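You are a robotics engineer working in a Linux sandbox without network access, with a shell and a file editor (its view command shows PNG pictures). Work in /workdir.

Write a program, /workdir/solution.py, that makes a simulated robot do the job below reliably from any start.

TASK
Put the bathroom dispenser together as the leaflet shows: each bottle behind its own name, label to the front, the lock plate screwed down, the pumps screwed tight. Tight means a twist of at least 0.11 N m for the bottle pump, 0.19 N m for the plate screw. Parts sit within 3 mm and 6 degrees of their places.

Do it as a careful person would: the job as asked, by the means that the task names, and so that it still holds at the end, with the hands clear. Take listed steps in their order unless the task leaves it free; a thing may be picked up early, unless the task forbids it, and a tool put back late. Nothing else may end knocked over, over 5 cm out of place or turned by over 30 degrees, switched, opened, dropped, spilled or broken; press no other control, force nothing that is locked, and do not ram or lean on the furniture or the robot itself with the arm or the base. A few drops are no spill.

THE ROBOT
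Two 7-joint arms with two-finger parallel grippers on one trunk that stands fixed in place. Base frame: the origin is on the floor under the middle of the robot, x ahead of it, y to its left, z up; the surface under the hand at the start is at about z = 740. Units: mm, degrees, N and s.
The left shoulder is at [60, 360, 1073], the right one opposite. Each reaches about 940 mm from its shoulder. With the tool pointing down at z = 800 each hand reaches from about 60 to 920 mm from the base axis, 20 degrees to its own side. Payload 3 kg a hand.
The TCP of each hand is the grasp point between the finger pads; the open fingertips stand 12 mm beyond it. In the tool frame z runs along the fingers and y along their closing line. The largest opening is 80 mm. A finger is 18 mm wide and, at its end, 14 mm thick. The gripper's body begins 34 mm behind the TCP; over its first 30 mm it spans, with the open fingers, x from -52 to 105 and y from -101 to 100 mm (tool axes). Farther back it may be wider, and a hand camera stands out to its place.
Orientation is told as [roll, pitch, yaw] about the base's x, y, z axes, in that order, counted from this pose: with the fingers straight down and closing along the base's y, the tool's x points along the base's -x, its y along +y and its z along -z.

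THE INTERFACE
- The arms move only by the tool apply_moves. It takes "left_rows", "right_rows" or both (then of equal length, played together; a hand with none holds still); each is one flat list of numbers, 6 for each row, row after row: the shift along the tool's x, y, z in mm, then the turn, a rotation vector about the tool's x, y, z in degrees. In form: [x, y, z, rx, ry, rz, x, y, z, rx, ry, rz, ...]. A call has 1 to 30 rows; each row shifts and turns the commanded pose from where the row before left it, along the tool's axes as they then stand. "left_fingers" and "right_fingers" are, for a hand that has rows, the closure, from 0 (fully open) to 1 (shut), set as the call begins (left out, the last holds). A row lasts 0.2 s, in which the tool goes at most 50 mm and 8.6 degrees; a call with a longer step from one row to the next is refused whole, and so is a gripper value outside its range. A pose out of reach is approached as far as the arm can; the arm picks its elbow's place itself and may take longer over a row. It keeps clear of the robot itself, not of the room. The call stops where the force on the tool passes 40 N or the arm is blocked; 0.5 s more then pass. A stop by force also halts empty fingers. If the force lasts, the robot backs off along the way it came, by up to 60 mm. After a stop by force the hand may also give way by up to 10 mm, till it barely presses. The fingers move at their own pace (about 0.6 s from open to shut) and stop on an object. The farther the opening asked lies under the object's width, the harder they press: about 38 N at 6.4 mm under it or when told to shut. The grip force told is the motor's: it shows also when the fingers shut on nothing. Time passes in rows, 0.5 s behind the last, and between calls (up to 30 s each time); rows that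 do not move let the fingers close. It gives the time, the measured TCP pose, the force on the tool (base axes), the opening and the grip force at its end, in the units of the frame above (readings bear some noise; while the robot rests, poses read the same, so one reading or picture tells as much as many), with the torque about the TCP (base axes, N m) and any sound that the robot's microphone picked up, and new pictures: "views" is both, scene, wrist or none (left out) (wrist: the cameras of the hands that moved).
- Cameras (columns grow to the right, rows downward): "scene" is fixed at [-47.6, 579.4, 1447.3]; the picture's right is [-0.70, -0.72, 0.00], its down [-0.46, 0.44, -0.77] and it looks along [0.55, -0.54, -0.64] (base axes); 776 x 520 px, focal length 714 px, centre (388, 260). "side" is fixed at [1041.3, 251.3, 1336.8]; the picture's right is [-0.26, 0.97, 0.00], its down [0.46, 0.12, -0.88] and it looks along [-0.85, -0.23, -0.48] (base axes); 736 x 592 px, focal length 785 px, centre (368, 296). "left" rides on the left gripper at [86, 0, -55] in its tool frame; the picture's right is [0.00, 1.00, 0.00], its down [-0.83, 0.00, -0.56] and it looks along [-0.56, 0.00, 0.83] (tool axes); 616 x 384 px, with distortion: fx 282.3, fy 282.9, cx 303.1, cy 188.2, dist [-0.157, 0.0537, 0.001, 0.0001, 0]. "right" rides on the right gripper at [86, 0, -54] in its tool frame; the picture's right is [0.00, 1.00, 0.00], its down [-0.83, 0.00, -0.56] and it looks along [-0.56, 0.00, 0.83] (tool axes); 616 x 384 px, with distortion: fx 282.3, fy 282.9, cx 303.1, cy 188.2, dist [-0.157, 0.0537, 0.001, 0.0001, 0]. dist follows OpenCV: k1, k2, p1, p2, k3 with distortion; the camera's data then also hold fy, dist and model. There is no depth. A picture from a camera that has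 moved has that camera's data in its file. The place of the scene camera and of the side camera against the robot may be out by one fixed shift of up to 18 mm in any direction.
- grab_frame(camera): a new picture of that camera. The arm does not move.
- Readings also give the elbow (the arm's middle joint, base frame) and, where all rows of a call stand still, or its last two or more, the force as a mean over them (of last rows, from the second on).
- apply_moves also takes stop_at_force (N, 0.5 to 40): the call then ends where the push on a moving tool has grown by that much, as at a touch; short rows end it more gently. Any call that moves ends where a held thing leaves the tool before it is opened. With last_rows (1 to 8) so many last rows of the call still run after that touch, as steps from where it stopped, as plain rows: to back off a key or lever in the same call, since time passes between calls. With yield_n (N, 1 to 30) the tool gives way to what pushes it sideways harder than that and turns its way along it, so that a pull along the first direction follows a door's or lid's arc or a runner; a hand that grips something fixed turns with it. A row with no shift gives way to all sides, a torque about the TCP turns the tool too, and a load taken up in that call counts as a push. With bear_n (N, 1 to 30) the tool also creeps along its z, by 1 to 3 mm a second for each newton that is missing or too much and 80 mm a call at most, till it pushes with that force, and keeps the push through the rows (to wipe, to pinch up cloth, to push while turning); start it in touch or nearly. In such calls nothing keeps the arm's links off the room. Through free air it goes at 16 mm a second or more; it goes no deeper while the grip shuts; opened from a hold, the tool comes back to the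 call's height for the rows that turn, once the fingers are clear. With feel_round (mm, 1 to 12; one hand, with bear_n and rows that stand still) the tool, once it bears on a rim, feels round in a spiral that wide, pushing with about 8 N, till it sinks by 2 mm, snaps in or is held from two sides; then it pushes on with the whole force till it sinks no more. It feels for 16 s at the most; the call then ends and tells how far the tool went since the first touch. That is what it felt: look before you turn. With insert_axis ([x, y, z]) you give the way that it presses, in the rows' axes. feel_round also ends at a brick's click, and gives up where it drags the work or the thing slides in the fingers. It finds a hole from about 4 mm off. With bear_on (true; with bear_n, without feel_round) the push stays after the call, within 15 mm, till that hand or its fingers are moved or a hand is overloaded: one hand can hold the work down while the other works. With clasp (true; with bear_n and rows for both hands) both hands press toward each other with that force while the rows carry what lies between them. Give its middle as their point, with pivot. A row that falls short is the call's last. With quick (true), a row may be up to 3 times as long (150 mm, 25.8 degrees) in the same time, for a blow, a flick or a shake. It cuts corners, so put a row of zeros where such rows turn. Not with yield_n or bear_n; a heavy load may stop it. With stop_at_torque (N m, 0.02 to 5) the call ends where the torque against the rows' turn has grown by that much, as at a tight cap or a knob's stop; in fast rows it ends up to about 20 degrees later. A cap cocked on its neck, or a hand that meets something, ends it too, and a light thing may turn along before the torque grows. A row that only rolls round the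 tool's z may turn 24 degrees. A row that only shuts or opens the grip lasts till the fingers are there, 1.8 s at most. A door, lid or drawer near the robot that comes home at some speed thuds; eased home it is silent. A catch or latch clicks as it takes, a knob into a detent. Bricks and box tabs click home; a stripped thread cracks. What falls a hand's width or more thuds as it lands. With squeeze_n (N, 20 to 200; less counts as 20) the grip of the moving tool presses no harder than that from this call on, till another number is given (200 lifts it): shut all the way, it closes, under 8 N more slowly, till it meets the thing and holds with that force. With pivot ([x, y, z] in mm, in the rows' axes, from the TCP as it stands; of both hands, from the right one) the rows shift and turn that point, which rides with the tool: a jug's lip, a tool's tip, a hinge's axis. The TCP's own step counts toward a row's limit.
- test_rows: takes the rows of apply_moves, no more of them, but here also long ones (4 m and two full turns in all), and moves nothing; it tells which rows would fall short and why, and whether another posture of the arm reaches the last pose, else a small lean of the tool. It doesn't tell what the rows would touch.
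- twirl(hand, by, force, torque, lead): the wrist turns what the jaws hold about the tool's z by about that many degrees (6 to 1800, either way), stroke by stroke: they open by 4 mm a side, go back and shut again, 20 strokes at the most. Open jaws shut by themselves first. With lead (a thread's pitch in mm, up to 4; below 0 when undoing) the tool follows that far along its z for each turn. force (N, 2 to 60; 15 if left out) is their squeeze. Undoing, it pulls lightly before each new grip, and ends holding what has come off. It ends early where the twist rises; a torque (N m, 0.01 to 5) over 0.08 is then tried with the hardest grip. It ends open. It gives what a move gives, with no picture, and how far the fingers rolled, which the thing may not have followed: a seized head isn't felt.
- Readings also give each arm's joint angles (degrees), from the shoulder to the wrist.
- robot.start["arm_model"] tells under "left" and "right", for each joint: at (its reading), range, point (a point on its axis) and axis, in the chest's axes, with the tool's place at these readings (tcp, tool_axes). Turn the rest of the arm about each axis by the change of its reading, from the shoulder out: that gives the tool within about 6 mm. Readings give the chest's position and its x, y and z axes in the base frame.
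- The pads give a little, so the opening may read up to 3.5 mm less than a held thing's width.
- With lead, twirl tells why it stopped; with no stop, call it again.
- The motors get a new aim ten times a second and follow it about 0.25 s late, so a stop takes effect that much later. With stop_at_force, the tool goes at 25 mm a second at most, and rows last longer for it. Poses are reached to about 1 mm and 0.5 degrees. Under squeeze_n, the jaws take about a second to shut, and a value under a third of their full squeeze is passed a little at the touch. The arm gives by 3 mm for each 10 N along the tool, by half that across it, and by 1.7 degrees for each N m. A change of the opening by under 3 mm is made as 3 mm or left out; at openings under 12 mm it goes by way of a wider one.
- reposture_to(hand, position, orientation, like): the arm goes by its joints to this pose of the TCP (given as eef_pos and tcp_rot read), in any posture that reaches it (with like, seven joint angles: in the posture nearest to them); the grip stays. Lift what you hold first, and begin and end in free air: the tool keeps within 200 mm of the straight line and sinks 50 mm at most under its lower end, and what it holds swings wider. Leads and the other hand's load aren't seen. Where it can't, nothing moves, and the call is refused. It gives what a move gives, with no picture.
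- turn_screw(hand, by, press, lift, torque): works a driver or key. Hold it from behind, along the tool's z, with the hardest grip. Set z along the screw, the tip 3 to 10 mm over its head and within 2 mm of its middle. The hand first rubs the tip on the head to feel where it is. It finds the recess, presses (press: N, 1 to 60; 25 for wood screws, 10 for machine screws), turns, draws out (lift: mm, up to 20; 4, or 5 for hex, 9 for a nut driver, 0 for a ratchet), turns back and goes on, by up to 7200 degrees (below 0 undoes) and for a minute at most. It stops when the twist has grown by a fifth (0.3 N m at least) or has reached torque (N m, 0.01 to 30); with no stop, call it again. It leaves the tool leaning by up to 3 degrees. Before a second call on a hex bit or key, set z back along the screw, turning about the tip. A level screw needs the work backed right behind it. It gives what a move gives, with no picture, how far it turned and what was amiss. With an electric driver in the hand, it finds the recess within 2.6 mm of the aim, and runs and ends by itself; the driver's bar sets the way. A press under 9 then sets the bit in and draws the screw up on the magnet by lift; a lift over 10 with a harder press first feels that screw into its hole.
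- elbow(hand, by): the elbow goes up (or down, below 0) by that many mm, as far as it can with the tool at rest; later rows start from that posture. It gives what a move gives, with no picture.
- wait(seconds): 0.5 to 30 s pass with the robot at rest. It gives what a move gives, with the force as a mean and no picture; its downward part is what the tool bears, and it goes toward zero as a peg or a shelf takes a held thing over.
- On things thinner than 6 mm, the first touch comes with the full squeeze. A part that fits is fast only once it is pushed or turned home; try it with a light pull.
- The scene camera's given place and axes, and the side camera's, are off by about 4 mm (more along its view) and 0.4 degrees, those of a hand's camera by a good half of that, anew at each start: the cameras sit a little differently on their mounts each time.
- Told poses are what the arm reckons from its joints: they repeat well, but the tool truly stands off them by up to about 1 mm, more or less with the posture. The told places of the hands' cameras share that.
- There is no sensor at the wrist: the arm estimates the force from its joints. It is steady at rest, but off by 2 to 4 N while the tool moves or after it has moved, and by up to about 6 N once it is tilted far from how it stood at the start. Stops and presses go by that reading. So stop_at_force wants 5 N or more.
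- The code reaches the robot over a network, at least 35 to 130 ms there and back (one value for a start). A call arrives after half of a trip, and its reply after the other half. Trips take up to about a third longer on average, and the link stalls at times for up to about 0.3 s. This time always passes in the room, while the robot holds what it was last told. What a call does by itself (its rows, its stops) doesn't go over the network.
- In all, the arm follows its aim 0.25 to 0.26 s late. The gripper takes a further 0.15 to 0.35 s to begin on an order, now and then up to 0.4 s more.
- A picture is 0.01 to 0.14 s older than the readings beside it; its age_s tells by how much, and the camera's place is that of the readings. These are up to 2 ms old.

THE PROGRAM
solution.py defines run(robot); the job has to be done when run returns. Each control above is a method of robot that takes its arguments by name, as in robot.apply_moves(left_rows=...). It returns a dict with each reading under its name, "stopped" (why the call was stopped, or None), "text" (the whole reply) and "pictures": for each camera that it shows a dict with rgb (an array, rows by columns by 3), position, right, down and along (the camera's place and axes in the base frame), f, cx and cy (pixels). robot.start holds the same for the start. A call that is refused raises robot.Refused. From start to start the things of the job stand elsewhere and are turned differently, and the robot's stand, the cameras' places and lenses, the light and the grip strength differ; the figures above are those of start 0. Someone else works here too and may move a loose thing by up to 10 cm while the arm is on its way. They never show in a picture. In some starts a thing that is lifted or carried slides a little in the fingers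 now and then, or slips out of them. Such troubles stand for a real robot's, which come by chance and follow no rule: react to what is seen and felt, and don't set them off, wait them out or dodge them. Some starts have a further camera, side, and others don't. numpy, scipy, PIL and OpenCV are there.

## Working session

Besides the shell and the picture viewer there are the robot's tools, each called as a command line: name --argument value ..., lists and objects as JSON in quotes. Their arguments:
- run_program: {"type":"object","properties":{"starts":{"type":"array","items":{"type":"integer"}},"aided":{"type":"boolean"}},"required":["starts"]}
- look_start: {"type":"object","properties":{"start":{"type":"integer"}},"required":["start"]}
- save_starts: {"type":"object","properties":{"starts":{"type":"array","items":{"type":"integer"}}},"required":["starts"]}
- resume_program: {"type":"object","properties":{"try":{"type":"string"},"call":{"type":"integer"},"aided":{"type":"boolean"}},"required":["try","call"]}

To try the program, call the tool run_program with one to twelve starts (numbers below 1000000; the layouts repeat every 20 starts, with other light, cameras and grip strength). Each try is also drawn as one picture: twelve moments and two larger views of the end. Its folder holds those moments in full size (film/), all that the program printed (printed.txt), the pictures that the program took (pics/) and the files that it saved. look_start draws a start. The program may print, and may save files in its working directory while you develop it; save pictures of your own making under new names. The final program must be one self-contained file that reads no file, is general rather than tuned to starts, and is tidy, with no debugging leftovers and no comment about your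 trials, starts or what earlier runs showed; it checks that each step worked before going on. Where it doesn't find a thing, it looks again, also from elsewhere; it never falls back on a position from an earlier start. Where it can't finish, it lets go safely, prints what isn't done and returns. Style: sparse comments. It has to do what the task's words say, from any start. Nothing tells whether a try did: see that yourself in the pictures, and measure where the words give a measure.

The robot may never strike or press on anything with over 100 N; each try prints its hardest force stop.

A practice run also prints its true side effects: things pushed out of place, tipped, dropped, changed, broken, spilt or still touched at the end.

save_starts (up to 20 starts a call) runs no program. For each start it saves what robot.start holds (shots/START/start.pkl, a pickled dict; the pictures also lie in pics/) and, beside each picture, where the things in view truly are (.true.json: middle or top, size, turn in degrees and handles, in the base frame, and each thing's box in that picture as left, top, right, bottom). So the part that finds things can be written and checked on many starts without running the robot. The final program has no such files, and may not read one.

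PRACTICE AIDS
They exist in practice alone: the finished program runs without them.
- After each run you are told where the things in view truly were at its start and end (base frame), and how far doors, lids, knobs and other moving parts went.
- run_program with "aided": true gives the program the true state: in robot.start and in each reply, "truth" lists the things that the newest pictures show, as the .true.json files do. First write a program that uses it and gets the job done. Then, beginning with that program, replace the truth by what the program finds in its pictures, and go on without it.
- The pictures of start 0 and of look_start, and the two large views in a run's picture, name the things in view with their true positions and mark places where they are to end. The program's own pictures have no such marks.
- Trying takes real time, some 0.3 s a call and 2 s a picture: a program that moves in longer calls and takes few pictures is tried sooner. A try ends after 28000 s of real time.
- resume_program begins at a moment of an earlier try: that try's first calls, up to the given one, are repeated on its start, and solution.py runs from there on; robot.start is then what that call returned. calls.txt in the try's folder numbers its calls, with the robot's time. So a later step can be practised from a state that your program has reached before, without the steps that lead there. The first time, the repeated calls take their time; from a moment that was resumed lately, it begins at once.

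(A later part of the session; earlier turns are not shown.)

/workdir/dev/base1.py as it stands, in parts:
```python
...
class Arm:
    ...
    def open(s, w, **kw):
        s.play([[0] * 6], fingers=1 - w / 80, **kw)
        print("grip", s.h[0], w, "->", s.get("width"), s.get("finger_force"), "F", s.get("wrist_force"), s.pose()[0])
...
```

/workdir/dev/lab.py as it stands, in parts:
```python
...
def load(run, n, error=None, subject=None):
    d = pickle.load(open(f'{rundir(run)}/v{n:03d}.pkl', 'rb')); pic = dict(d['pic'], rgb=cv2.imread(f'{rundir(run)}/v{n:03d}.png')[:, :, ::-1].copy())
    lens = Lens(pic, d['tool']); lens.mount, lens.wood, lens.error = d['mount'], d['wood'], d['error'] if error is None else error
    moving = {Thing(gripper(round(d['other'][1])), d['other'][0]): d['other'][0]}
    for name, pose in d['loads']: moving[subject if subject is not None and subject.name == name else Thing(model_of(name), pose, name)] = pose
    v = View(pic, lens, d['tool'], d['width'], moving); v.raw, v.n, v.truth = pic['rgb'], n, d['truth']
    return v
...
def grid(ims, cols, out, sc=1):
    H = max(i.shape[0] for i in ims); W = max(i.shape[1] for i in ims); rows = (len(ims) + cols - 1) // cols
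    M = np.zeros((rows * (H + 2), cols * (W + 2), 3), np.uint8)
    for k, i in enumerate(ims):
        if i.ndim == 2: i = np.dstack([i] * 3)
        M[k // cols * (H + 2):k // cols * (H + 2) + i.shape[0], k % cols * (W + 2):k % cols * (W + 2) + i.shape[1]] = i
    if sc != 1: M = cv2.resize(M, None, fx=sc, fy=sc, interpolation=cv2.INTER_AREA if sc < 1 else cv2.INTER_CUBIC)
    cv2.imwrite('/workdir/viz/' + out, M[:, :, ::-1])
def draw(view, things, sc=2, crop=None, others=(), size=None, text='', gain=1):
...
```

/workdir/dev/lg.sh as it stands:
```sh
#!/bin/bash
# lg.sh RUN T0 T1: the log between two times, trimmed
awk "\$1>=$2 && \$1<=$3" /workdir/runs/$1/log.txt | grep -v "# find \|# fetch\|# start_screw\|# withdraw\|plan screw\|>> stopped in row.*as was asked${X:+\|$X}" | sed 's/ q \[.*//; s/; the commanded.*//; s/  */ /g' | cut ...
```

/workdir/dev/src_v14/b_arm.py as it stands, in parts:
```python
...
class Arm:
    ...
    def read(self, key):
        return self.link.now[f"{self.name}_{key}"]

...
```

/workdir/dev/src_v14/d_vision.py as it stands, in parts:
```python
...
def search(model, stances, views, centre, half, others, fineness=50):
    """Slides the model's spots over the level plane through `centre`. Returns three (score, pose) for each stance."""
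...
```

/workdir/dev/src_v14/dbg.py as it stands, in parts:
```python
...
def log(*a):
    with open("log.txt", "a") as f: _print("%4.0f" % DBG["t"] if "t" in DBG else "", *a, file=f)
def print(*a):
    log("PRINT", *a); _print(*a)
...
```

```bash
cd /workdir; grep -n "=====" runs/069_start100/log.txt | head -14 | cut -c1-100; T=$(grep "===== lay the lock" runs/069_start100/log.txt | head -1 | awk '{print $1}'); X="xxx" W=180 dev/lg.sh 069_start100 $T $((T+150)) | head -90
```

```text
1: ===== find the parts call None
67:  90 ===== seat the lotion bottle call 37
112: 148 ===== seat the shampoo bottle call 73
162: 237 ===== take the lock plate call 120
180: 257 ===== seat the shower gel bottle call 134
219: 313 ===== lay the lock plate call 168
252: 348 ===== put in the right screw call 194
303: 415 ===== turn in the right screw call 241
320: 471 ===== put in the left screw call 282
367: 533 ===== turn in the left screw call 321
374: 555 ===== turn in the right screw call 332
381: 571 ===== tighten the right screw call 342
468: 794 ===== tighten the right screw call 460
527: 961 ===== tighten the right screw call 548
 313 view 47 left [461.7 62.1 949.4] [-0.2, -13.9, -29.9]
 313 fit shower gel m0.85 v47 [513.5 50. 761.8] yaw -0.2 tilt 0.0 d [0.3 0. 0. ] 0.3 | err 0.5 0.0 -0.2 tyaw 0 tilt 0
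 313 faces shower gel bottle yaw 0 {0: 0.44} | err 0.2 0.0 -0.2 tyaw 0 tilt 0
 313 ===== lay the lock plate call 168
 313 # lay_plate call 168
 315 view 48 left [452.3 45.7 931.8] [0.1, -13.8, -0.1]
 315 fit holder m0.66 v48 [513.2 50.2 749.8] yaw 0.0 tilt 0.0 d [-0.1 0.2 0. ] 0.1 | err 0.2 0.2 1.8 tyaw 0 tilt 0
 319 view 49 left [ 548.6 68.5 1007. ] [0.2, 18.0, 29.9]
 319 fit holder m0.98 v49 [513.6 50.1 749.8] yaw -0.0 tilt 0.0 d [ 0.4 -0.1 0. ] 0.0 | err 0.6 0.1 1.8 tyaw 0 tilt 0
 319 fit post m1.00 v49 [513.5 173.1 871.8] yaw 0.0 tilt 0.0 d [-0.1 1. 0. ] 0.0 
 319 # hover call 172
 327 view 50 right [513.4 50.3 921.5] [0.1, 0.2, 90.0]
 327 fit lock plate m0.99 v50 [513.4 50.3 912.2] yaw -0.1 tilt 0.1 d [-0. -0.3 0.7] 0.2 HELD | err 0.4 0.3 0.7 tyaw 0 tilt 0
 327 fit holder m0.00 v50 [513.6 50.5 749.8] yaw 0.0 tilt 0.0 d [0. 0. 0.] 0.0 | err 0.6 0.5 1.8 tyaw 0 tilt 0
 330 settle -> None r [513.2 50.2 911.1] [0.1, 0.2, 90.0] F [-0.3, -1.6, -0.9] Tz 0.17 w 43.7
 331 view 51 right [513.2 50.2 911.1] [0.1, 0.2, 90.0]
 331 fit lock plate m0.96 v51 [513.2 50.3 901.7] yaw -0.0 tilt 0.1 d [ 0.1 0.1 -0.1] 0.1 HELD | err -0.8 0.3 0.2 tyaw 0 tilt 0
 331 fit holder m0.00 v51 [513.6 50.5 749.8] yaw 0.0 tilt 0.0 d [0. 0. 0.] 0.0 | err 0.6 0.5 1.8 tyaw 0 tilt 0
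 332 settle -> None r [513.2 50.2 911.1] [0.1, 0.2, 90.0] F [-0.2, -1.5, -0.8] Tz 0.17 w 43.7
 333 view 52 right [513.2 50.2 911.1] [0.1, 0.2, 90.0]
 333 fit lock plate m0.95 v52 [513.2 50.3 901.7] yaw -0.0 tilt 0.1 d [ 0. 0. -0.] 0.0 HELD | err -0.7 0.3 0.2 tyaw 0 tilt 0
 333 fit neck m0.89 v52 [512.7 -20.4 895.8] yaw 0.0 tilt 0.0 d [-0.9 -0.5 0. ] 0.0 
 334 settle -> None r [512.6 49.7 911.1] [0.1, 0.1, 90.0] F [1.2, -2.0, -0.7] Tz 0.17 w 43.7
 338 sink -> False r [512.8 49.6 886.9] [0.1, 0.2, 90.0] F [-0.9, -0.3, -0.3] Tz -0.09 w 43.7
 338 lower -> -9.3 r [512.8 49.6 886.9] [0.1, 0.2, 90.0] F [-0.9, -0.3, -0.3] Tz -0.09 w 43.7
 339 sink -> False r [512.9 49.6 886.9] [0.1, 0.2, 90.0] F [-0.8, -0.2, -0.1] Tz -0.1 w 43.7
 340 settle -> None r [512.9 49.6 886.9] [0.1, 0.2, 90.0] F [-0.6, -0.4, -0.2] Tz -0.09 w 43.7
 342 sink -> True r [513.3 50. 884.2] [0.1, 0.1, 90.0] F [0.0, -0.5, 1.2] Tz -0.09 w 43.7
 342 lower -> 3.0 r [513.3 50. 884.2] [0.1, 0.1, 90.0] F [0.0, -0.5, 1.2] Tz -0.09 w 43.7
 348 view 53 right [547.2 64.2 994.1] [-0.3, 17.9, 29.9]
 348 fit lock plate m0.97 v53 [512.6 50. 871.8] yaw -0.0 tilt 0.0 d [-0.1 -0.1 0. ] 0.1 | err 0.6 -0.0 -0.7 tyaw 0 tilt 0
 348 ===== put in the right screw call 194
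 357 view 54 left [344.1 104.8 930.6] [-0.1, 18.2, -60.2]
 357 fit screw m0.99 v54 [328.2 135. 769.8] yaw 0.0 tilt 0.0 d [-0.2 0.2 0. ] 0.0 | err 0.2 0.0 -0.2 tyaw 0 tilt 0
 360 # pick screw call 199
 366 view 55 right [328.1 134.8 929.3] [0.0, -0.1, -0.1]
 366 fit screw m1.00 v55 [327.8 135. 769.8] yaw 0.0 tilt 0.0 d [-0.4 -0.1 0. ] 0.0 | err -0.2 -0.0 -0.2 tyaw 0 tilt 0
 369 view 56 right [328.3 135.3 793.3] [0.0, -0.1, -0.1]
 369 fit screw m0.92 v56 [328.7 134.8 769.8] yaw 0.0 tilt 0.0 d [ 0.9 -0.2 0. ] 0.0 | err 0.7 -0.2 -0.2 tyaw 0 tilt 0
 370 settle -> None r [328.6 134.4 793.3] [0.0, -0.1, -0.1] F [1.3, -0.5, 0.4] Tz 0.01 w 20.3
 372 sink -> False r [328.9 134.8 778.9] [0.0, -0.1, 0.4] F [-0.8, -0.2, 0.1] Tz 0.11 w 20.3
 373 shut w 7.4
 373 close_on -> None r [329. 134.7 779. ] [0.0, -0.1, 0.4] F [-0.8, -0.4, 0.2] Tz 0.1 w 7.4
 373 is_caught -> False r [329. 134.7 779. ] [0.0, -0.1, 0.4] F [-0.8, -0.4, 0.2] Tz 0.1 w 7.4
 374 # hover call 209
 374 low way [328.7 134.8 804.9] [408.8 -12. 804.9] [408.8 -12. 942.9] [512.8 -72. 942.9] [512.8 -72. 918.9]
 381 view 57 right [513.2 -72.1 918.4] [0.0, -0.1, -0.1]
 381 fit lock plate m0.98 v57 [513. 49.8 871.8] yaw -0.1 tilt 0.0 d [ 0.4 -0.2 0. ] 0.0 | err 1.0 -0.2 -0.7 tyaw 0 tilt 0
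 384 settle -> None r [513.4 -72. 909.4] [0.0, -0.1, -0.1] F [0.1, -0.8, -1.1] Tz -0.01 w 7.4
 385 view 58 right [513.4 -72. 909.3] [0.0, -0.1, -0.1]
 385 fit lock plate m0.98 v58 [513.2 50. 871.8] yaw -0.1 tilt 0.0 d [0.2 0.3 0. ] 0.0 | err 1.2 0.0 -0.7 tyaw 0 tilt 0
 386 settle -> None r [513.4 -72. 909.3] [0.0, -0.1, -0.1] F [0.1, -0.8, -1.1] Tz -0.01 w 7.4
 388 sink -> True r [513.9 -63.7 903.7] [0.0, -0.1, -0.1] F [-0.6, -1.6, -0.7] Tz 0.11 w 7.4
 388 lower -> 1.8 r [513.9 -63.7 903.7] [0.0, -0.1, -0.1] F [-0.6, -1.6, -0.7] Tz 0.11 w 7.4
 392 settle -> None r [513.1 -72.3 908.6] [0.0, -0.1, 0.0] F [-0.2, 0.5, 1.0] Tz 0.15 w 7.4
 393 view 59 right [513.2 -72.3 908.8] [0.0, -0.1, 0.0]
 393 fit screw hole m1.00 v59 [512.8 -71.9 876.8] yaw 0.0 tilt 0.0 d [-0.3 0. 0. ] 0.0 | err -0.2 1.1 -14.7 tyaw -7 tilt 2
 393 fit screw's he m1.00 v59 [514.4 -72.4 897.9] yaw 0.0 tilt 0.0 d [ 1.4 -0.1 0. ] 0.0 
 396 settle -> None r [511.3 -71.7 908.9] [0.0, -0.1, 0.0] F [-0.4, -0.8, 0.3] Tz -0.01 w 7.4
 397 view 60 right [511.3 -71.7 908.9] [0.0, -0.1, 0.0]
 397 fit screw hole m1.00 v60 [512.9 -72.2 876.8] yaw 0.0 tilt 0.0 d [ 0.1 -0.2 0. ] 0.0 | err 1.9 -0.2 -14.7 tyaw -7 tilt 2
 397 fit screw's he m1.00 v60 [512.5 -71.8 898. ] yaw 0.0 tilt 0.0 d [0.1 0. 0. ] 0.0 
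 400 settle -> None r [511.4 -72. 908.5] [0.2, 0.3, 0.0] F [-0.4, -0.6, 0.1] Tz 0.13 w 7.4
 401 view 61 right [511.4 -72.1 908.4] [0.2, 0.3, 0.0]
 401 fit screw hole m1.00 v61 [512.9 -71.9 876.8] yaw 0.0 tilt 0.0 d [-0. 0.2 0. ] 0.0 | err 1.9 0.1 -13.7 tyaw -7 tilt 2
 401 fit screw's he m1.00 v61 [512.6 -72.1 897.5] yaw 0.0 tilt 0.0 d [0. 0. 0.] 0.0 
 403 sink -> True r [512.3 -72.3 903.1] [0.2, 0.3, 0.0] F [0.5, -0.6, 0.7] Tz -0.05 w 7.4
 403 lower -> 6.7 r [512.3 -72.3 903.1] [0.2, 0.3, 0.0] F [0.5, -0.6, 0.7] Tz -0.05 w 7.4
 411 >> the right tool went since the first touch: [0.6, 2.9, -6.1]
 411 >> stopped in row 2 (right hand): it sank and bears again, or is held from two sides
 412 sink -> True r [513.2 -69. 897.4] [0.2, 0.3, 0.0] F [-1.1, -1.5, -0.9] Tz 0.19 w 7.8
 412 lower -> 1.0 r [513.2 -69. 897.4] [0.2, 0.3, 0.0] F [-1.1, -1.5, -0.9] Tz 0.19 w 7.8
 415 ===== turn in the right screw call 241
 415 # run_down call 241
 421 view 62 right [514.7 -68.2 917. ] [0.2, 0.2, 171.2]
 421 fit lock plate m0.60 v62 [513.9 51.7 871.8] yaw -3.0 tilt 0.0 d [0.9 1.7 0. ] 2.9 | err 1.9 -0.3 -0.7 tyaw -3 tilt 2
 421 fit lock plate m0.96 v62 [510.7 51.8 871.8] yaw -3.0 tilt 0.0 d [-2.2 1.7 0. ] 3.0 | err -1.3 -0.2 -0.7 tyaw -3 tilt 2
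 424 sink -> True r [505.2 -69.7 902. ] [0.2, 0.2, 171.2] F [0.9, -2.2, 2.3] Tz 0.04 w 0.0
 426 proud 8.4 | err -4.7 -1.0 0.2 tyaw -2 tilt 42
 427 settle -> None r [503.9 -69.9 910.4] [-0.3, 0.0, 170.7] F [-0.8, -0.4, -1.3] Tz -0.07 w 19.9
 429 sink -> False r [504. -69.8 898. ] [-0.3, 0.0, 170.7] F [1.0, 0.1, 0.6] Tz 0.04 w 19.9
 449 settle -> None r [504.1 -69.6 898.2] [-0.5, -0.2, 171.0] F [-1.4, -1.1, -0.8] Tz 0.04 w 19.9
 459 settle -> None r [504.4 -69.7 897.8] [-0.2, -0.2, 170.8] F [2.1, -0.2, -1.9] Tz 0.15 w 20.7
```

```bash
cd /workdir; cat > /tmp/t.py <<'E'
exec(open('/workdir/dev/lab.py').read())
run='069_start100'
ims=[]
for n,at in ((59,(513,-72,885)),(61,(513,-72,885)),(62,(510,-70,878)),(63,(510,-70,878)),(64,(510,-70,878)),(65,(510,-70,878))):
    v=load(run,n); ims.append(draw(v,[],sc=3,crop=at,size=(400,400),text=str(n)))
    print(n,[(q['name'][-6:],q['centre'],q['yaw'],q['tilt']) for q in v.truth if 'screw' in q['name'] or 'plate' in q['name'] or 'holder' in q['name']])
grid(ims,3,'m1.png')
E
python /tmp/t.py; X="settle" W=180 dev/lg.sh 069_start100 459 600 | grep -v "sink -> False" | head -60; sed -n 228,243p runs/069_start100/calls.txt | cut -c1-260
```

```text
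59 [(' plate', [512.0, 50.0, 875.0], -90.0, 0), (' screw', [328.0, 195.0, 762.0], -90.0, 0), (' screw', [513.0, -73.0, 891.0], -97.0, 2), ('holder', [513.0, 50.0, 811.0], -90.0, 0), ('driver', [328.0, -10.0, 765.0], -90.0, 0)]
61 [(' plate', [512.0, 50.0, 875.0], -90.0, 0), (' screw', [328.0, 195.0, 762.0], -90.0, 0), (' screw', [511.0, -72.0, 890.0], -97.0, 2), ('holder', [513.0, 50.0, 811.0], -90.0, 0), ('driver', [328.0, -10.0, 765.0], -90.0, 0)]
62 [(' plate', [512.0, 52.0, 875.0], -93.0, 2), (' screw', [328.0, 195.0, 762.0], -90.0, 0), (' screw', [509.0, -69.0, 881.0], -92.0, 42), ('holder', [513.0, 50.0, 811.0], -90.0, 0), ('driver', [328.0, -10.0, 765.0], -90.0, 0)]
63 [(' plate', [511.0, 51.0, 875.0], -93.0, 2), (' screw', [328.0, 195.0, 762.0], -90.0, 0), (' screw', [504.0, -70.0, 874.0], 15.0, 4), ('holder', [513.0, 50.0, 811.0], -90.0, 0), ('driver', [328.0, -10.0, 765.0], -90.0, 0)]
64 [(' plate', [511.0, 51.0, 875.0], -93.0, 2), (' screw', [328.0, 195.0, 762.0], -90.0, 0), (' screw', [504.0, -70.0, 874.0], 15.0, 0), ('driver', [328.0, -10.0, 765.0], -90.0, 0), ('holder', [513.0, 50.0, 811.0], -90.0, 0)]
65 [(' plate', [511.0, 51.0, 875.0], -93.0, 2), (' screw', [328.0, 195.0, 762.0], -90.0, 0), (' screw', [504.0, -70.0, 874.0], 15.0, 0), ('driver', [328.0, -10.0, 765.0], -90.0, 0), ('holder', [513.0, 50.0, 811.0], -90.0, 0)]
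 464 view 63 right [504.3 -70. 912.8] [-0.2, -0.2, 170.8]
 464 fit lock plate m0.96 v63 [510.2 50.8 871.8] yaw -3.2 tilt 0.0 d [-0.5 -1. 0. ] 0.2 | err -0.8 -0.2 -0.7 tyaw -3 tilt 2
 469 sink -> True r [503.6 -70.4 893.9] [-0.3, 0.1, 170.8] F [-0.4, -1.6, 0.8] Tz 0.09 w 0.0
 471 proud 0.3 | err -0.6 -1.0 -0.9 tyaw 105 tilt 4
 471 ===== put in the left screw call 282
 480 view 64 left [356.8 177.1 930.8] [0.0, 17.9, -30.0]
 480 fit screw m0.91 v64 [328.3 195.2 769.8] yaw 0.0 tilt 0.0 d [-0.1 0.2 0. ] 0.0 | err 0.3 0.2 -0.2 tyaw 0 tilt 0
 483 # pick screw call 287
 490 @ elbow right [-58. -44. 114. 109. 47. 61. 35.] 1278.1 -> [-92. -23. 155. 112. 13. 48. 55.] 1333.9
 491 view 65 right [327.2 196.2 931. ] [0.1, 0.1, 0.3]
 491 fit screw m0.91 v65 [327.7 195.6 769.8] yaw 0.0 tilt 0.0 d [-0.6 0.4 0. ] 0.0 | err -0.3 0.6 -0.2 tyaw 0 tilt 0
 493 view 66 right [327.1 194.6 793.9] [0.0, 0.1, -0.2]
 493 fit screw m0.92 v66 [329.2 195.1 769.8] yaw 0.0 tilt 0.0 d [ 1.6 -0.5 0. ] 0.0 | err 1.2 0.1 -0.2 tyaw 0 tilt 0
 498 shut w 8.2
 498 close_on -> None r [329.1 195.8 778.7] [-0.3, -0.1, 0.1] F [-0.1, 0.8, 0.8] Tz -0.03 w 8.2
 498 is_caught -> False r [329.1 195.8 778.7] [-0.3, -0.1, 0.1] F [-0.1, 0.8, 0.8] Tz -0.03 w 8.2
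 499 # hover call 299
 499 low way [329.2 195.3 804.7] [396.9 172.6 804.7] [396.9 172.6 942.7] [516.9 172.6 942.7] [516.9 172.6 918.7]
 506 view 67 right [516.9 172.9 919. ] [0.1, -0.1, -3.3]
 506 fit lock plate m0.76 v67 [511.7 50.8 871.8] yaw -3.1 tilt 0.0 d [ 1.5 -0. 0. ] 0.1 | err 0.7 -0.2 -0.7 tyaw -3 tilt 2
 509 view 68 right [518.6 172.7 909.4] [0.0, 0.0, -2.8]
 509 fit lock plate m0.69 v68 [511.9 50.7 871.8] yaw -3.1 tilt 0.0 d [ 0.2 -0.1 0. ] 0.0 | err 0.9 -0.3 -0.7 tyaw -3 tilt 2
 512 sink -> True r [517.5 164.8 902.4] [0.0, 0.0, -3.3] F [-1.2, -1.0, 2.9] Tz 0.01 w 8.2
 512 lower -> 0.7 r [517.5 164.8 902.4] [0.0, 0.0, -3.3] F [-1.2, -1.0, 2.9] Tz 0.01 w 8.2
 517 view 69 right [518.7 172.8 907.4] [0.0, 0.0, -3.3]
 517 fit screw hole m0.80 v69 [521.1 172.9 876.8] yaw 0.0 tilt 0.0 d [2.5 0.4 0. ] 0.0 | err 4.1 -0.1 -14.7 tyaw -4 tilt 2
 517 fit screw's he m1.00 v69 [519.8 172.6 897.8] yaw 0.0 tilt 0.0 d [ 1. -0.2 0. ] 0.0 
 518 view 70 right [519.9 172.9 907.4] [0.0, 0.0, -3.3]
 518 fit screw hole m0.71 v70 [520.3 172.7 876.8] yaw 0.0 tilt 0.0 d [-0.7 -0.2 0. ] 0.0 | err 2.3 -0.3 -14.7 tyaw -4 tilt 2
 518 fit screw's he m1.00 v70 [521. 172.7 897.8] yaw 0.0 tilt 0.0 d [ 0. -0. 0.] 0.0 
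 521 sink -> True r [519.8 173.5 897. ] [0.0, 0.0, -3.3] F [-1.3, -1.7, 0.2] Tz 0.11 w 8.2
 521 lower -> 1.9 r [519.8 173.5 897. ] [0.0, 0.0, -3.3] F [-1.3, -1.7, 0.2] Tz 0.11 w 8.2
 528 >> the right tool went since the first touch: [3.8, 0.4, -7.0]
 528 >> stopped in row 2 (right hand): it sank and bears again, or is held from two sides
 530 sink -> True r [523.8 173.7 890.1] [-0.5, -0.2, -3.3] F [-0.4, 0.3, -0.1] Tz 0.06 w 8.2
 530 lower -> -5.0 r [523.8 173.7 890.1] [-0.5, -0.2, -3.3] F [-0.4, 0.3, -0.1] Tz 0.06 w 8.2
 533 ===== turn in the left screw call 321
 533 # run_down call 321
 543 @ unwind right [-134. 63. 124. 141. -48. 88. 14.] -> [-28. -30. -0. 145. -0. 65. -28.] [ 400. -540. 1090.]
 548 view 71 left [523.6 173.4 909.6] [0.2, 0.2, 26.1]
 553 sink -> True l [520.4 172.6 893.9] [0.2, 0.2, 26.1] F [0.0, -0.7, 0.9] Tz -0.09 w 0.0
 555 proud 0.3 | err -0.9 -1.1 -0.9 tyaw -4 tilt 0
 555 ===== turn in the right screw call 332
 555 # run_down call 332
 565 view 72 right [507.2 -70.7 910.4] [0.1, 0.1, 171.1]
 565 fit lock plate m0.76 v72 [512.7 52.1 871.8] yaw -3.9 tilt 0.0 d [-1.7 1. 0. ] 0.8 | err -0.3 0.1 -1.7 tyaw -4 tilt 1
 569 sink -> True r [503.6 -69.8 894. ] [0.1, 0.1, 171.1] F [0.5, -1.1, 0.7] Tz 0.08 w 0.0
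 571 proud 0.4 | err 0.3 -0.6 -1.8 tyaw 86 tilt 3
 571 ===== tighten the right screw call 342
 571 # tighten_screw call 342
 571 # take_driver screw call 342
 581 view 73 left [326.5 -9.6 930.9] [0.0, 18.0, -89.9]
 581 fit screwdrive m0.87 v73 [328.7 92.8 766.6] yaw -90.3 tilt 92.8 d [-0.1 0.1 0. ] 0.1 | err 0.1 0.9 -3.4 tyaw 0 tilt 0
 581 # pick screwdriver call 346
 584 view 74 left [327.8 0. 932.3] [0.0, 23.1, -90.4]
 584 fit screwdrive m0.86 v74 [328.5 92.8 766.6] yaw -90.1 tilt 92.8 d [-0.2 -0. 0. ] 0.3 | err 0.4 0.9 -3.4 tyaw 0 tilt 0
 586 view 75 left [327.9 0.2 805.1] [0.0, 22.8, -89.8]
 586 fit screwdrive m0.78 v75 [328.5 92.4 766.6] yaw -90.2 tilt 92.8 d [ 0. -0.4 0. ] 0.2 | err 0.1 0.5 -3.4 tyaw 0 tilt 0
 591 shut w 26.5
 591 close_on -> None l [328. 0.5 764.9] [0.0, 22.8, -90.3] F [-1.1, -1.7, -1.5] Tz -0.05 w 26.5
228 395.3 s apply_moves
229 396.0 s apply_moves
230 396.8 s apply_moves
231 397.6 s apply_moves
232 398.3 s apply_moves
233 399.1 s apply_moves
234 399.9 s apply_moves
235 400.6 s apply_moves
236 402.8 s apply_moves
237 410.6 s apply_moves
238 411.9 s apply_moves
239 412.9 s apply_moves
240 414.1 s apply_moves
241 414.8 s apply_moves
242 420.0 s apply_moves
243 420.8 s apply_moves
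```

View /workdir/viz/m1.png

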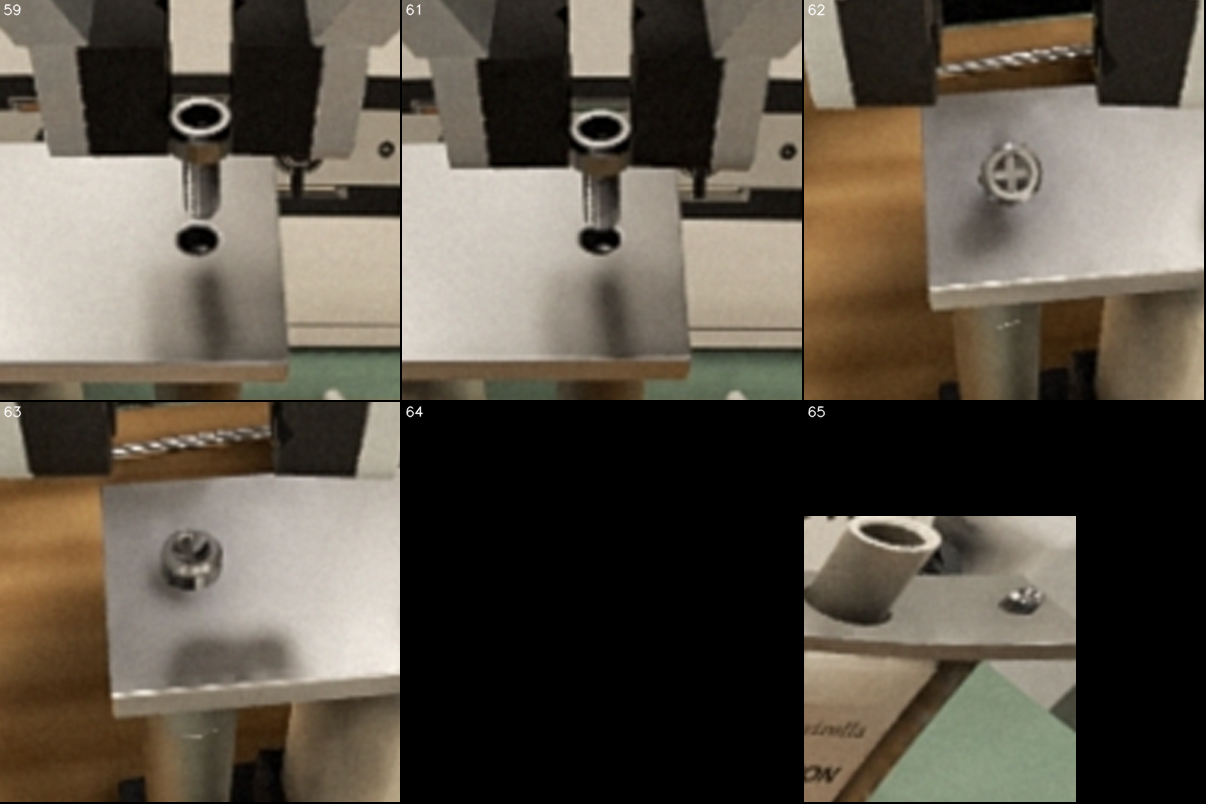

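```bash
cd /workdir; cat > /tmp/t.py <<'E'
import glob,re
for d in sorted(glob.glob('/workdir/runs/05[136]_*')+glob.glob('/workdir/runs/069_*')):
    try: L=open(d+'/log.txt').read().split('\n')
    except: continue
    out=[];on=False
    for l in L:
        if '=====' in l:
            on='put in the' in l
            if on: out.append('|'+l.split('put in the ')[1][0].upper())
            turn='turn in the' in l
        if on:
            m=re.search(r'shut w ([\d.]+)',l)
            if m: out.append('w'+m[1])
            m=re.search(r'lower -> (-?[\d.]+)',l)
            if m: out.append(m[1])
            m=re.search(r'first touch: (\[.*\])',l)
            if m: out.append('FEEL'+m[1].replace(' ',''))
            if 'PRINT' in l: out.append('!')
        elif out and turn:
            m=re.search(r'proud (-?[\d.]+).*tilt (\d+)',l)
            if m and not out[-1].startswith('p'): out.append('p%s/t%s'%(m[1],m[2]))
    print(d.split('/')[-1][4:].replace('start',''),' '.join(out)[:230])
E
python /tmp/t.py; sed -n '/^class Arm/,$p' dev/src/b_arm.py | sed -n '/def rows/,$p'
```

```text
72 |R 0.7 0.2 p5.2/t0 |L -0.1 0.4 p4.8/t0
73 |R -0.1 0.4 p4.9/t0 |L 0.3 -0.0 p6.2/t0
77 |R 0.5 1.1 p4.8/t0 |L 1.3 0.3 p5.3/t0
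78 |R 1.0 2.4 FEEL[-2.5,1.6,-1.4] 0.7 p5.8/t0 |L 0.7 2.2 FEEL[-2.3,-1.2,-2.9] -0.7 p5.8/t0
79 |R 0.3 0.1 p5.4/t0 |L 0.1 1.9 FEEL[-0.1,0.0,-0.1] 1.7 ! |L 1.6 0.2 p5.2/t0
80 |R 0.7 0.3 p5.0/t0 |L 1.1 0.2 p4.8/t0
81 |R 0.3 0.3 p5.1/t0 |L 0.6 0.4 p4.8/t0
82 |R -0.1 2.2 FEEL[-0.2,-0.2,-2.0] -0.7 p5.1/t0 |L 0.2 2.6 FEEL[-2.5,0.9,-2.9] -0.6 p5.1/t0
77 |R 0.8 2.0 FEEL[-1.4,-0.1,0.3] 0.3 p4.8/t0 |L -0.3 6.8 FEEL[-4.0,0.2,-6.9] -0.2 p7.6/t0
83 |R 0.6 0.6 p5.3/t0 |L 0.5 0.4 p5.7/t0
84 |R 0.8 0.6 p5.1/t0 |L 1.4 0.3 p5.4/t0
85 |R 0.8 0.4 p4.4/t0 |L 0.8 0.5 p5.0/t0
86 |R 0.4 0.3 p5.0/t0 |L 0.3 0.4 p4.8/t0
87 |R 0.2 0.1 p5.1/t0 |L 0.4 0.2 p5.0/t0
88 |R 0.4 0.4 p5.2/t0 |L 0.6 0.5 p5.0/t0
89 |R 0.4 2.3 FEEL[-2.3,-0.5,-1.1] 1.1 p5.0/t0 |L ! |L ! |L ! |L ! |L ! |L ! |L ! |L ! |L ! |L 0.3 2.3 FEEL[-2.2,-0.9,-2.2] -0.2 p5.2/t0
90 
91 |R w7.6 0.7 0.8 p5.2/t0 |L w7.8 0.6 2.3 FEEL[1.5,1.4,-2.1] 0.2 p5.1/t0
92 |R w7.9 0.6 0.5 p4.9/t0 |L w8.1 0.5 1.6 p4.7/t0
93 |R w7.7 0.6 2.1 FEEL[-2.6,-0.4,-1.6] 0.5 p5.0/t0 |L w7.8 0.4 -0.0 p4.9/t0
94 
95 |R w8.0 0.5 2.3 FEEL[-2.2,-0.2,-2.6] -0.7 p5.0/t0 |L w8.0 w8.0 0.6 7.2 FEEL[-0.5,0.0,-6.9] 0.1 p5.2/t0
96 |R w8.1 0.1 2.3 FEEL[-2.1,-0.6,-3.6] -1.3 p6.0/t0 |L w7.8 0.0 1.3 p6.1/t0
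97 |R w7.8 0.5 0.4 p4.4/t0 |L w8.1 ! |L w2.6 w8.1 -0.8 0.2 p5.8/t0
98 |R w7.8 0.7 0.2 p5.2/t0 |L w8.1 0.6 0.3 p5.9/t0
99 |R w7.9 0.4 -0.5 p5.0/t0 |L w7.7 -0.3 0.3 p5.0/t0
100 |R w7.4 1.8 6.7 FEEL[0.6,2.9,-6.1] 1.0 p8.4/t42 |L w8.2 0.7 1.9 FEEL[3.8,0.4,-7.0] -5.0 p0.3/t0
101 |R w7.8 0.6 1.9 FEEL[-0.1,0.0,-0.1] -2.5 p5.6/t0 |L w7.8 0.1 0.2 p5.6/t0
102 |R w7.7 0.9 2.2 FEEL[-5.6,-0.9,-1.3] 0.9 p4.9/t0 |L w7.8 0.3 -0.0 p5.0/t0
103 |R w8.2 -0.0 0.4 p5.2/t0 |L w8.2 0.1 0.4 p5.3/t0
104 |R w7.9 0.4 0.2 p5.4/t0 |L w7.9 ! |L 1.6 0.3 p5.1/t0
105 |R w7.8 0.8 -0.1 p5.4/t0 |L w8.2 0.4 0.3 p5.5/t0
106 |R w8.0 0.3 0.4 p5.5/t0 |L w8.0 0.6 -0.1 p4.7/t0
107 |R w7.9 0.4 2.0 FEEL[-0.5,-0.2,-2.4] -0.5 p5.2/t0 |L w7.6 0.3 1.0 p5.3/t0
108 |R w8.0 0.3 0.2 p5.3/t0 |L w8.0 0.4 0.7 p5.4/t0
109 |R w8.0 1.4 0.2 p5.1/t0 |L w8.0 0.4 0.0 p5.5/t0
    def rows(self, goals, step=45.0, turn=8.4):
        way = self.way([self.aim, *goals], step, turn)
        return [np.round([*(a[1].T @ (b[0] - a[0])), *rotvec_of(a[1].T @ b[1])], 5) for a, b in zip(way, way[1:])]

    def play(self, rows, opening=None, **options):
        """Runs rows and keeps track of the commanded pose. Returns why they were stopped, or None."""
        if opening is not None:
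            options[f"{self.name}_fingers"] = float(np.clip(1 - opening / 80, 0, 1))
        pivot = vec(*options.get("pivot", (0, 0, 0)))
        if "pivot" in options:
            options["pivot"] = pivot.tolist()
        for i in range(0, len(rows), 30):
            batch = rows[i:i + 30]
            reply = self.link.call("apply_moves", **{f"{self.name}_rows": [float(v) for r in batch for v in r]}, **options)
            p, R = self.aim
            for row in batch:
                turned = R @ spin(row[3:])
                p, R = p + R @ (vec(*row[:3]) + pivot) - turned @ pivot, turned
            self.aim = p, R
            short = "out of reach" in reply["text"]
            self.strained |= short
            if reply["stopped"] or short or "bear_n" in options:
                self.aim, self.aim_known = self.pose, False
            if reply["stopped"] or short:
                return reply["stopped"] or "out of reach"
        return None

    def go(self, *goals, step=45.0, turn=8.4, rest=0, **options):
        """Moves through free air."""
        why = self.play(self.rows(goals, step, turn) + [STILL] * rest, **options)
        if why:
            raise Trouble(f"the {self.name} arm was stopped: {why}")
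        (p, R), (true_p, true_R) = self.aim, self.pose
        share = 0.3 if self.aim_known else 1.0
        self.aim = p + share * (true_p - p), R @ spin(share * rotvec_of(R.T @ true_R))
        self.aim_known = True

    def shift(self, by, **options):
        self.go((self.aim[0] + by, self.aim[1]), **options)

    def settle(self, pose, local=(0, 0, 0), tolerance=0.45):
        """Repeats the move to a pose till this point of the tool is where it should be."""
        for _ in range(4):
            self.go(pose, step=10.0)
            error = carry(pose, local) - carry(self.pose, local)
            if norm(error[:2]) < tolerance and abs(error[2]) < 2 * tolerance:
                break

    def sink(self, pose, force=10.0, step=5.0):
        """Moves gently to a pose. Returns whether it touched something on the way."""
        *rows, last = self.rows([pose], step, 2.0)
        return bool(self.play(rows + [last / 2] * 2, stop_at_force=force))

    def grip(self, opening, squeeze=None):
        self.play([STILL], opening, **({"squeeze_n": squeeze} if squeeze else {}))
        return self.width

    def roll(self, angle, step=23.0, **options):
        n = int(np.ceil(abs(angle) / step))
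        return self.play([[0, 0, 0, 0, 0, angle / n]] * n, **options)

    def press(self, force, rows=3):
        """Bears on what is under the tool. Returns the height at which it rests."""
        self.play([STILL] * rows, bear_n=force)
        return self.pose[0][2]

    def nudge(self, pivot=Z, **options):
        """Turns a little, clockwise about the line to the pivot. Returns the torque that is then read."""
        self.play([[0, 0, 0, *3.5 * unit(pivot)], STILL, STILL], pivot=pivot, **options)
        return self.read("torque")[2]

    def idle_torque(self, pivot=Z):
        """What a nudge reads when nothing resists."""
        return np.mean([self.nudge(pivot) for _ in range(4)])

    @property
    def wound(self):
        """How far the upper arm or the forearm has rolled away from the usual posture."""
        return np.abs(self.postures([self.aim])[0][0] - self.read("joint angles"))[[2, 4]].max()

    def hoist(self, height):
        """Lifts the hand and lets it tilt, so that the wrist comes away from its limits."""
        q, (p, R) = np.radians(self.read("joint angles")), self.pose
        tip, _, points, axes = (part[0] for part in self.chain.forward(q[None]))
        moves = np.cross(axes, tip - points)
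        wrist = (np.clip(q, self.chain.low + 0.07, self.chain.high - 0.07) - q)[4:]
        turns = np.concatenate([np.linalg.pinv(moves[:4].T) @ (Z * height - wrist @ moves[4:]), wrist])
        self.play(self.rows([(p + Z * height, spin(np.degrees(turns @ axes)) @ R)], 8.0))

    def raise_elbow(self):
        """Undoes the sag that long turns of the wrist leave in the arm."""
        elbow = self.chain.forward(np.radians(self.postures([self.aim])[0]))[2][0, 3]
        sag = elbow[2] - self.read("elbow")[2]
        if sag > 60:
            with suppress(Trouble):
                self.link.call("elbow", hand=self.name, by=float(sag))
            self.aim, self.aim_known = self.pose, False

    def unwind(self, p, R):
        """Goes to a pose in free air with the elbow up."""
        q, M = self.postures([(p, R)])[0][0], R @ DOWN
        angles = [heading(M[2, :0:-1]), heading((norm(M[:2, 0]), -M[2, 0])), heading(M[:, 0])]
        self.link.call("reposture_to", hand=self.name, position=p.tolist(), orientation=angles, like=q.tolist())
        self.aim, self.aim_known = self.pose, False


class Link:
    """The robot's controls, and the latest readings."""

    def __init__(self, robot):
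        self.robot, self.now = robot, robot.start

    def call(self, control, **arguments):
        try:
            self.now = getattr(self.robot, control)(**arguments)
        except self.robot.Refused as refusal:
            raise Trouble(f"{control} was refused: {refusal}")
        return self.now
```

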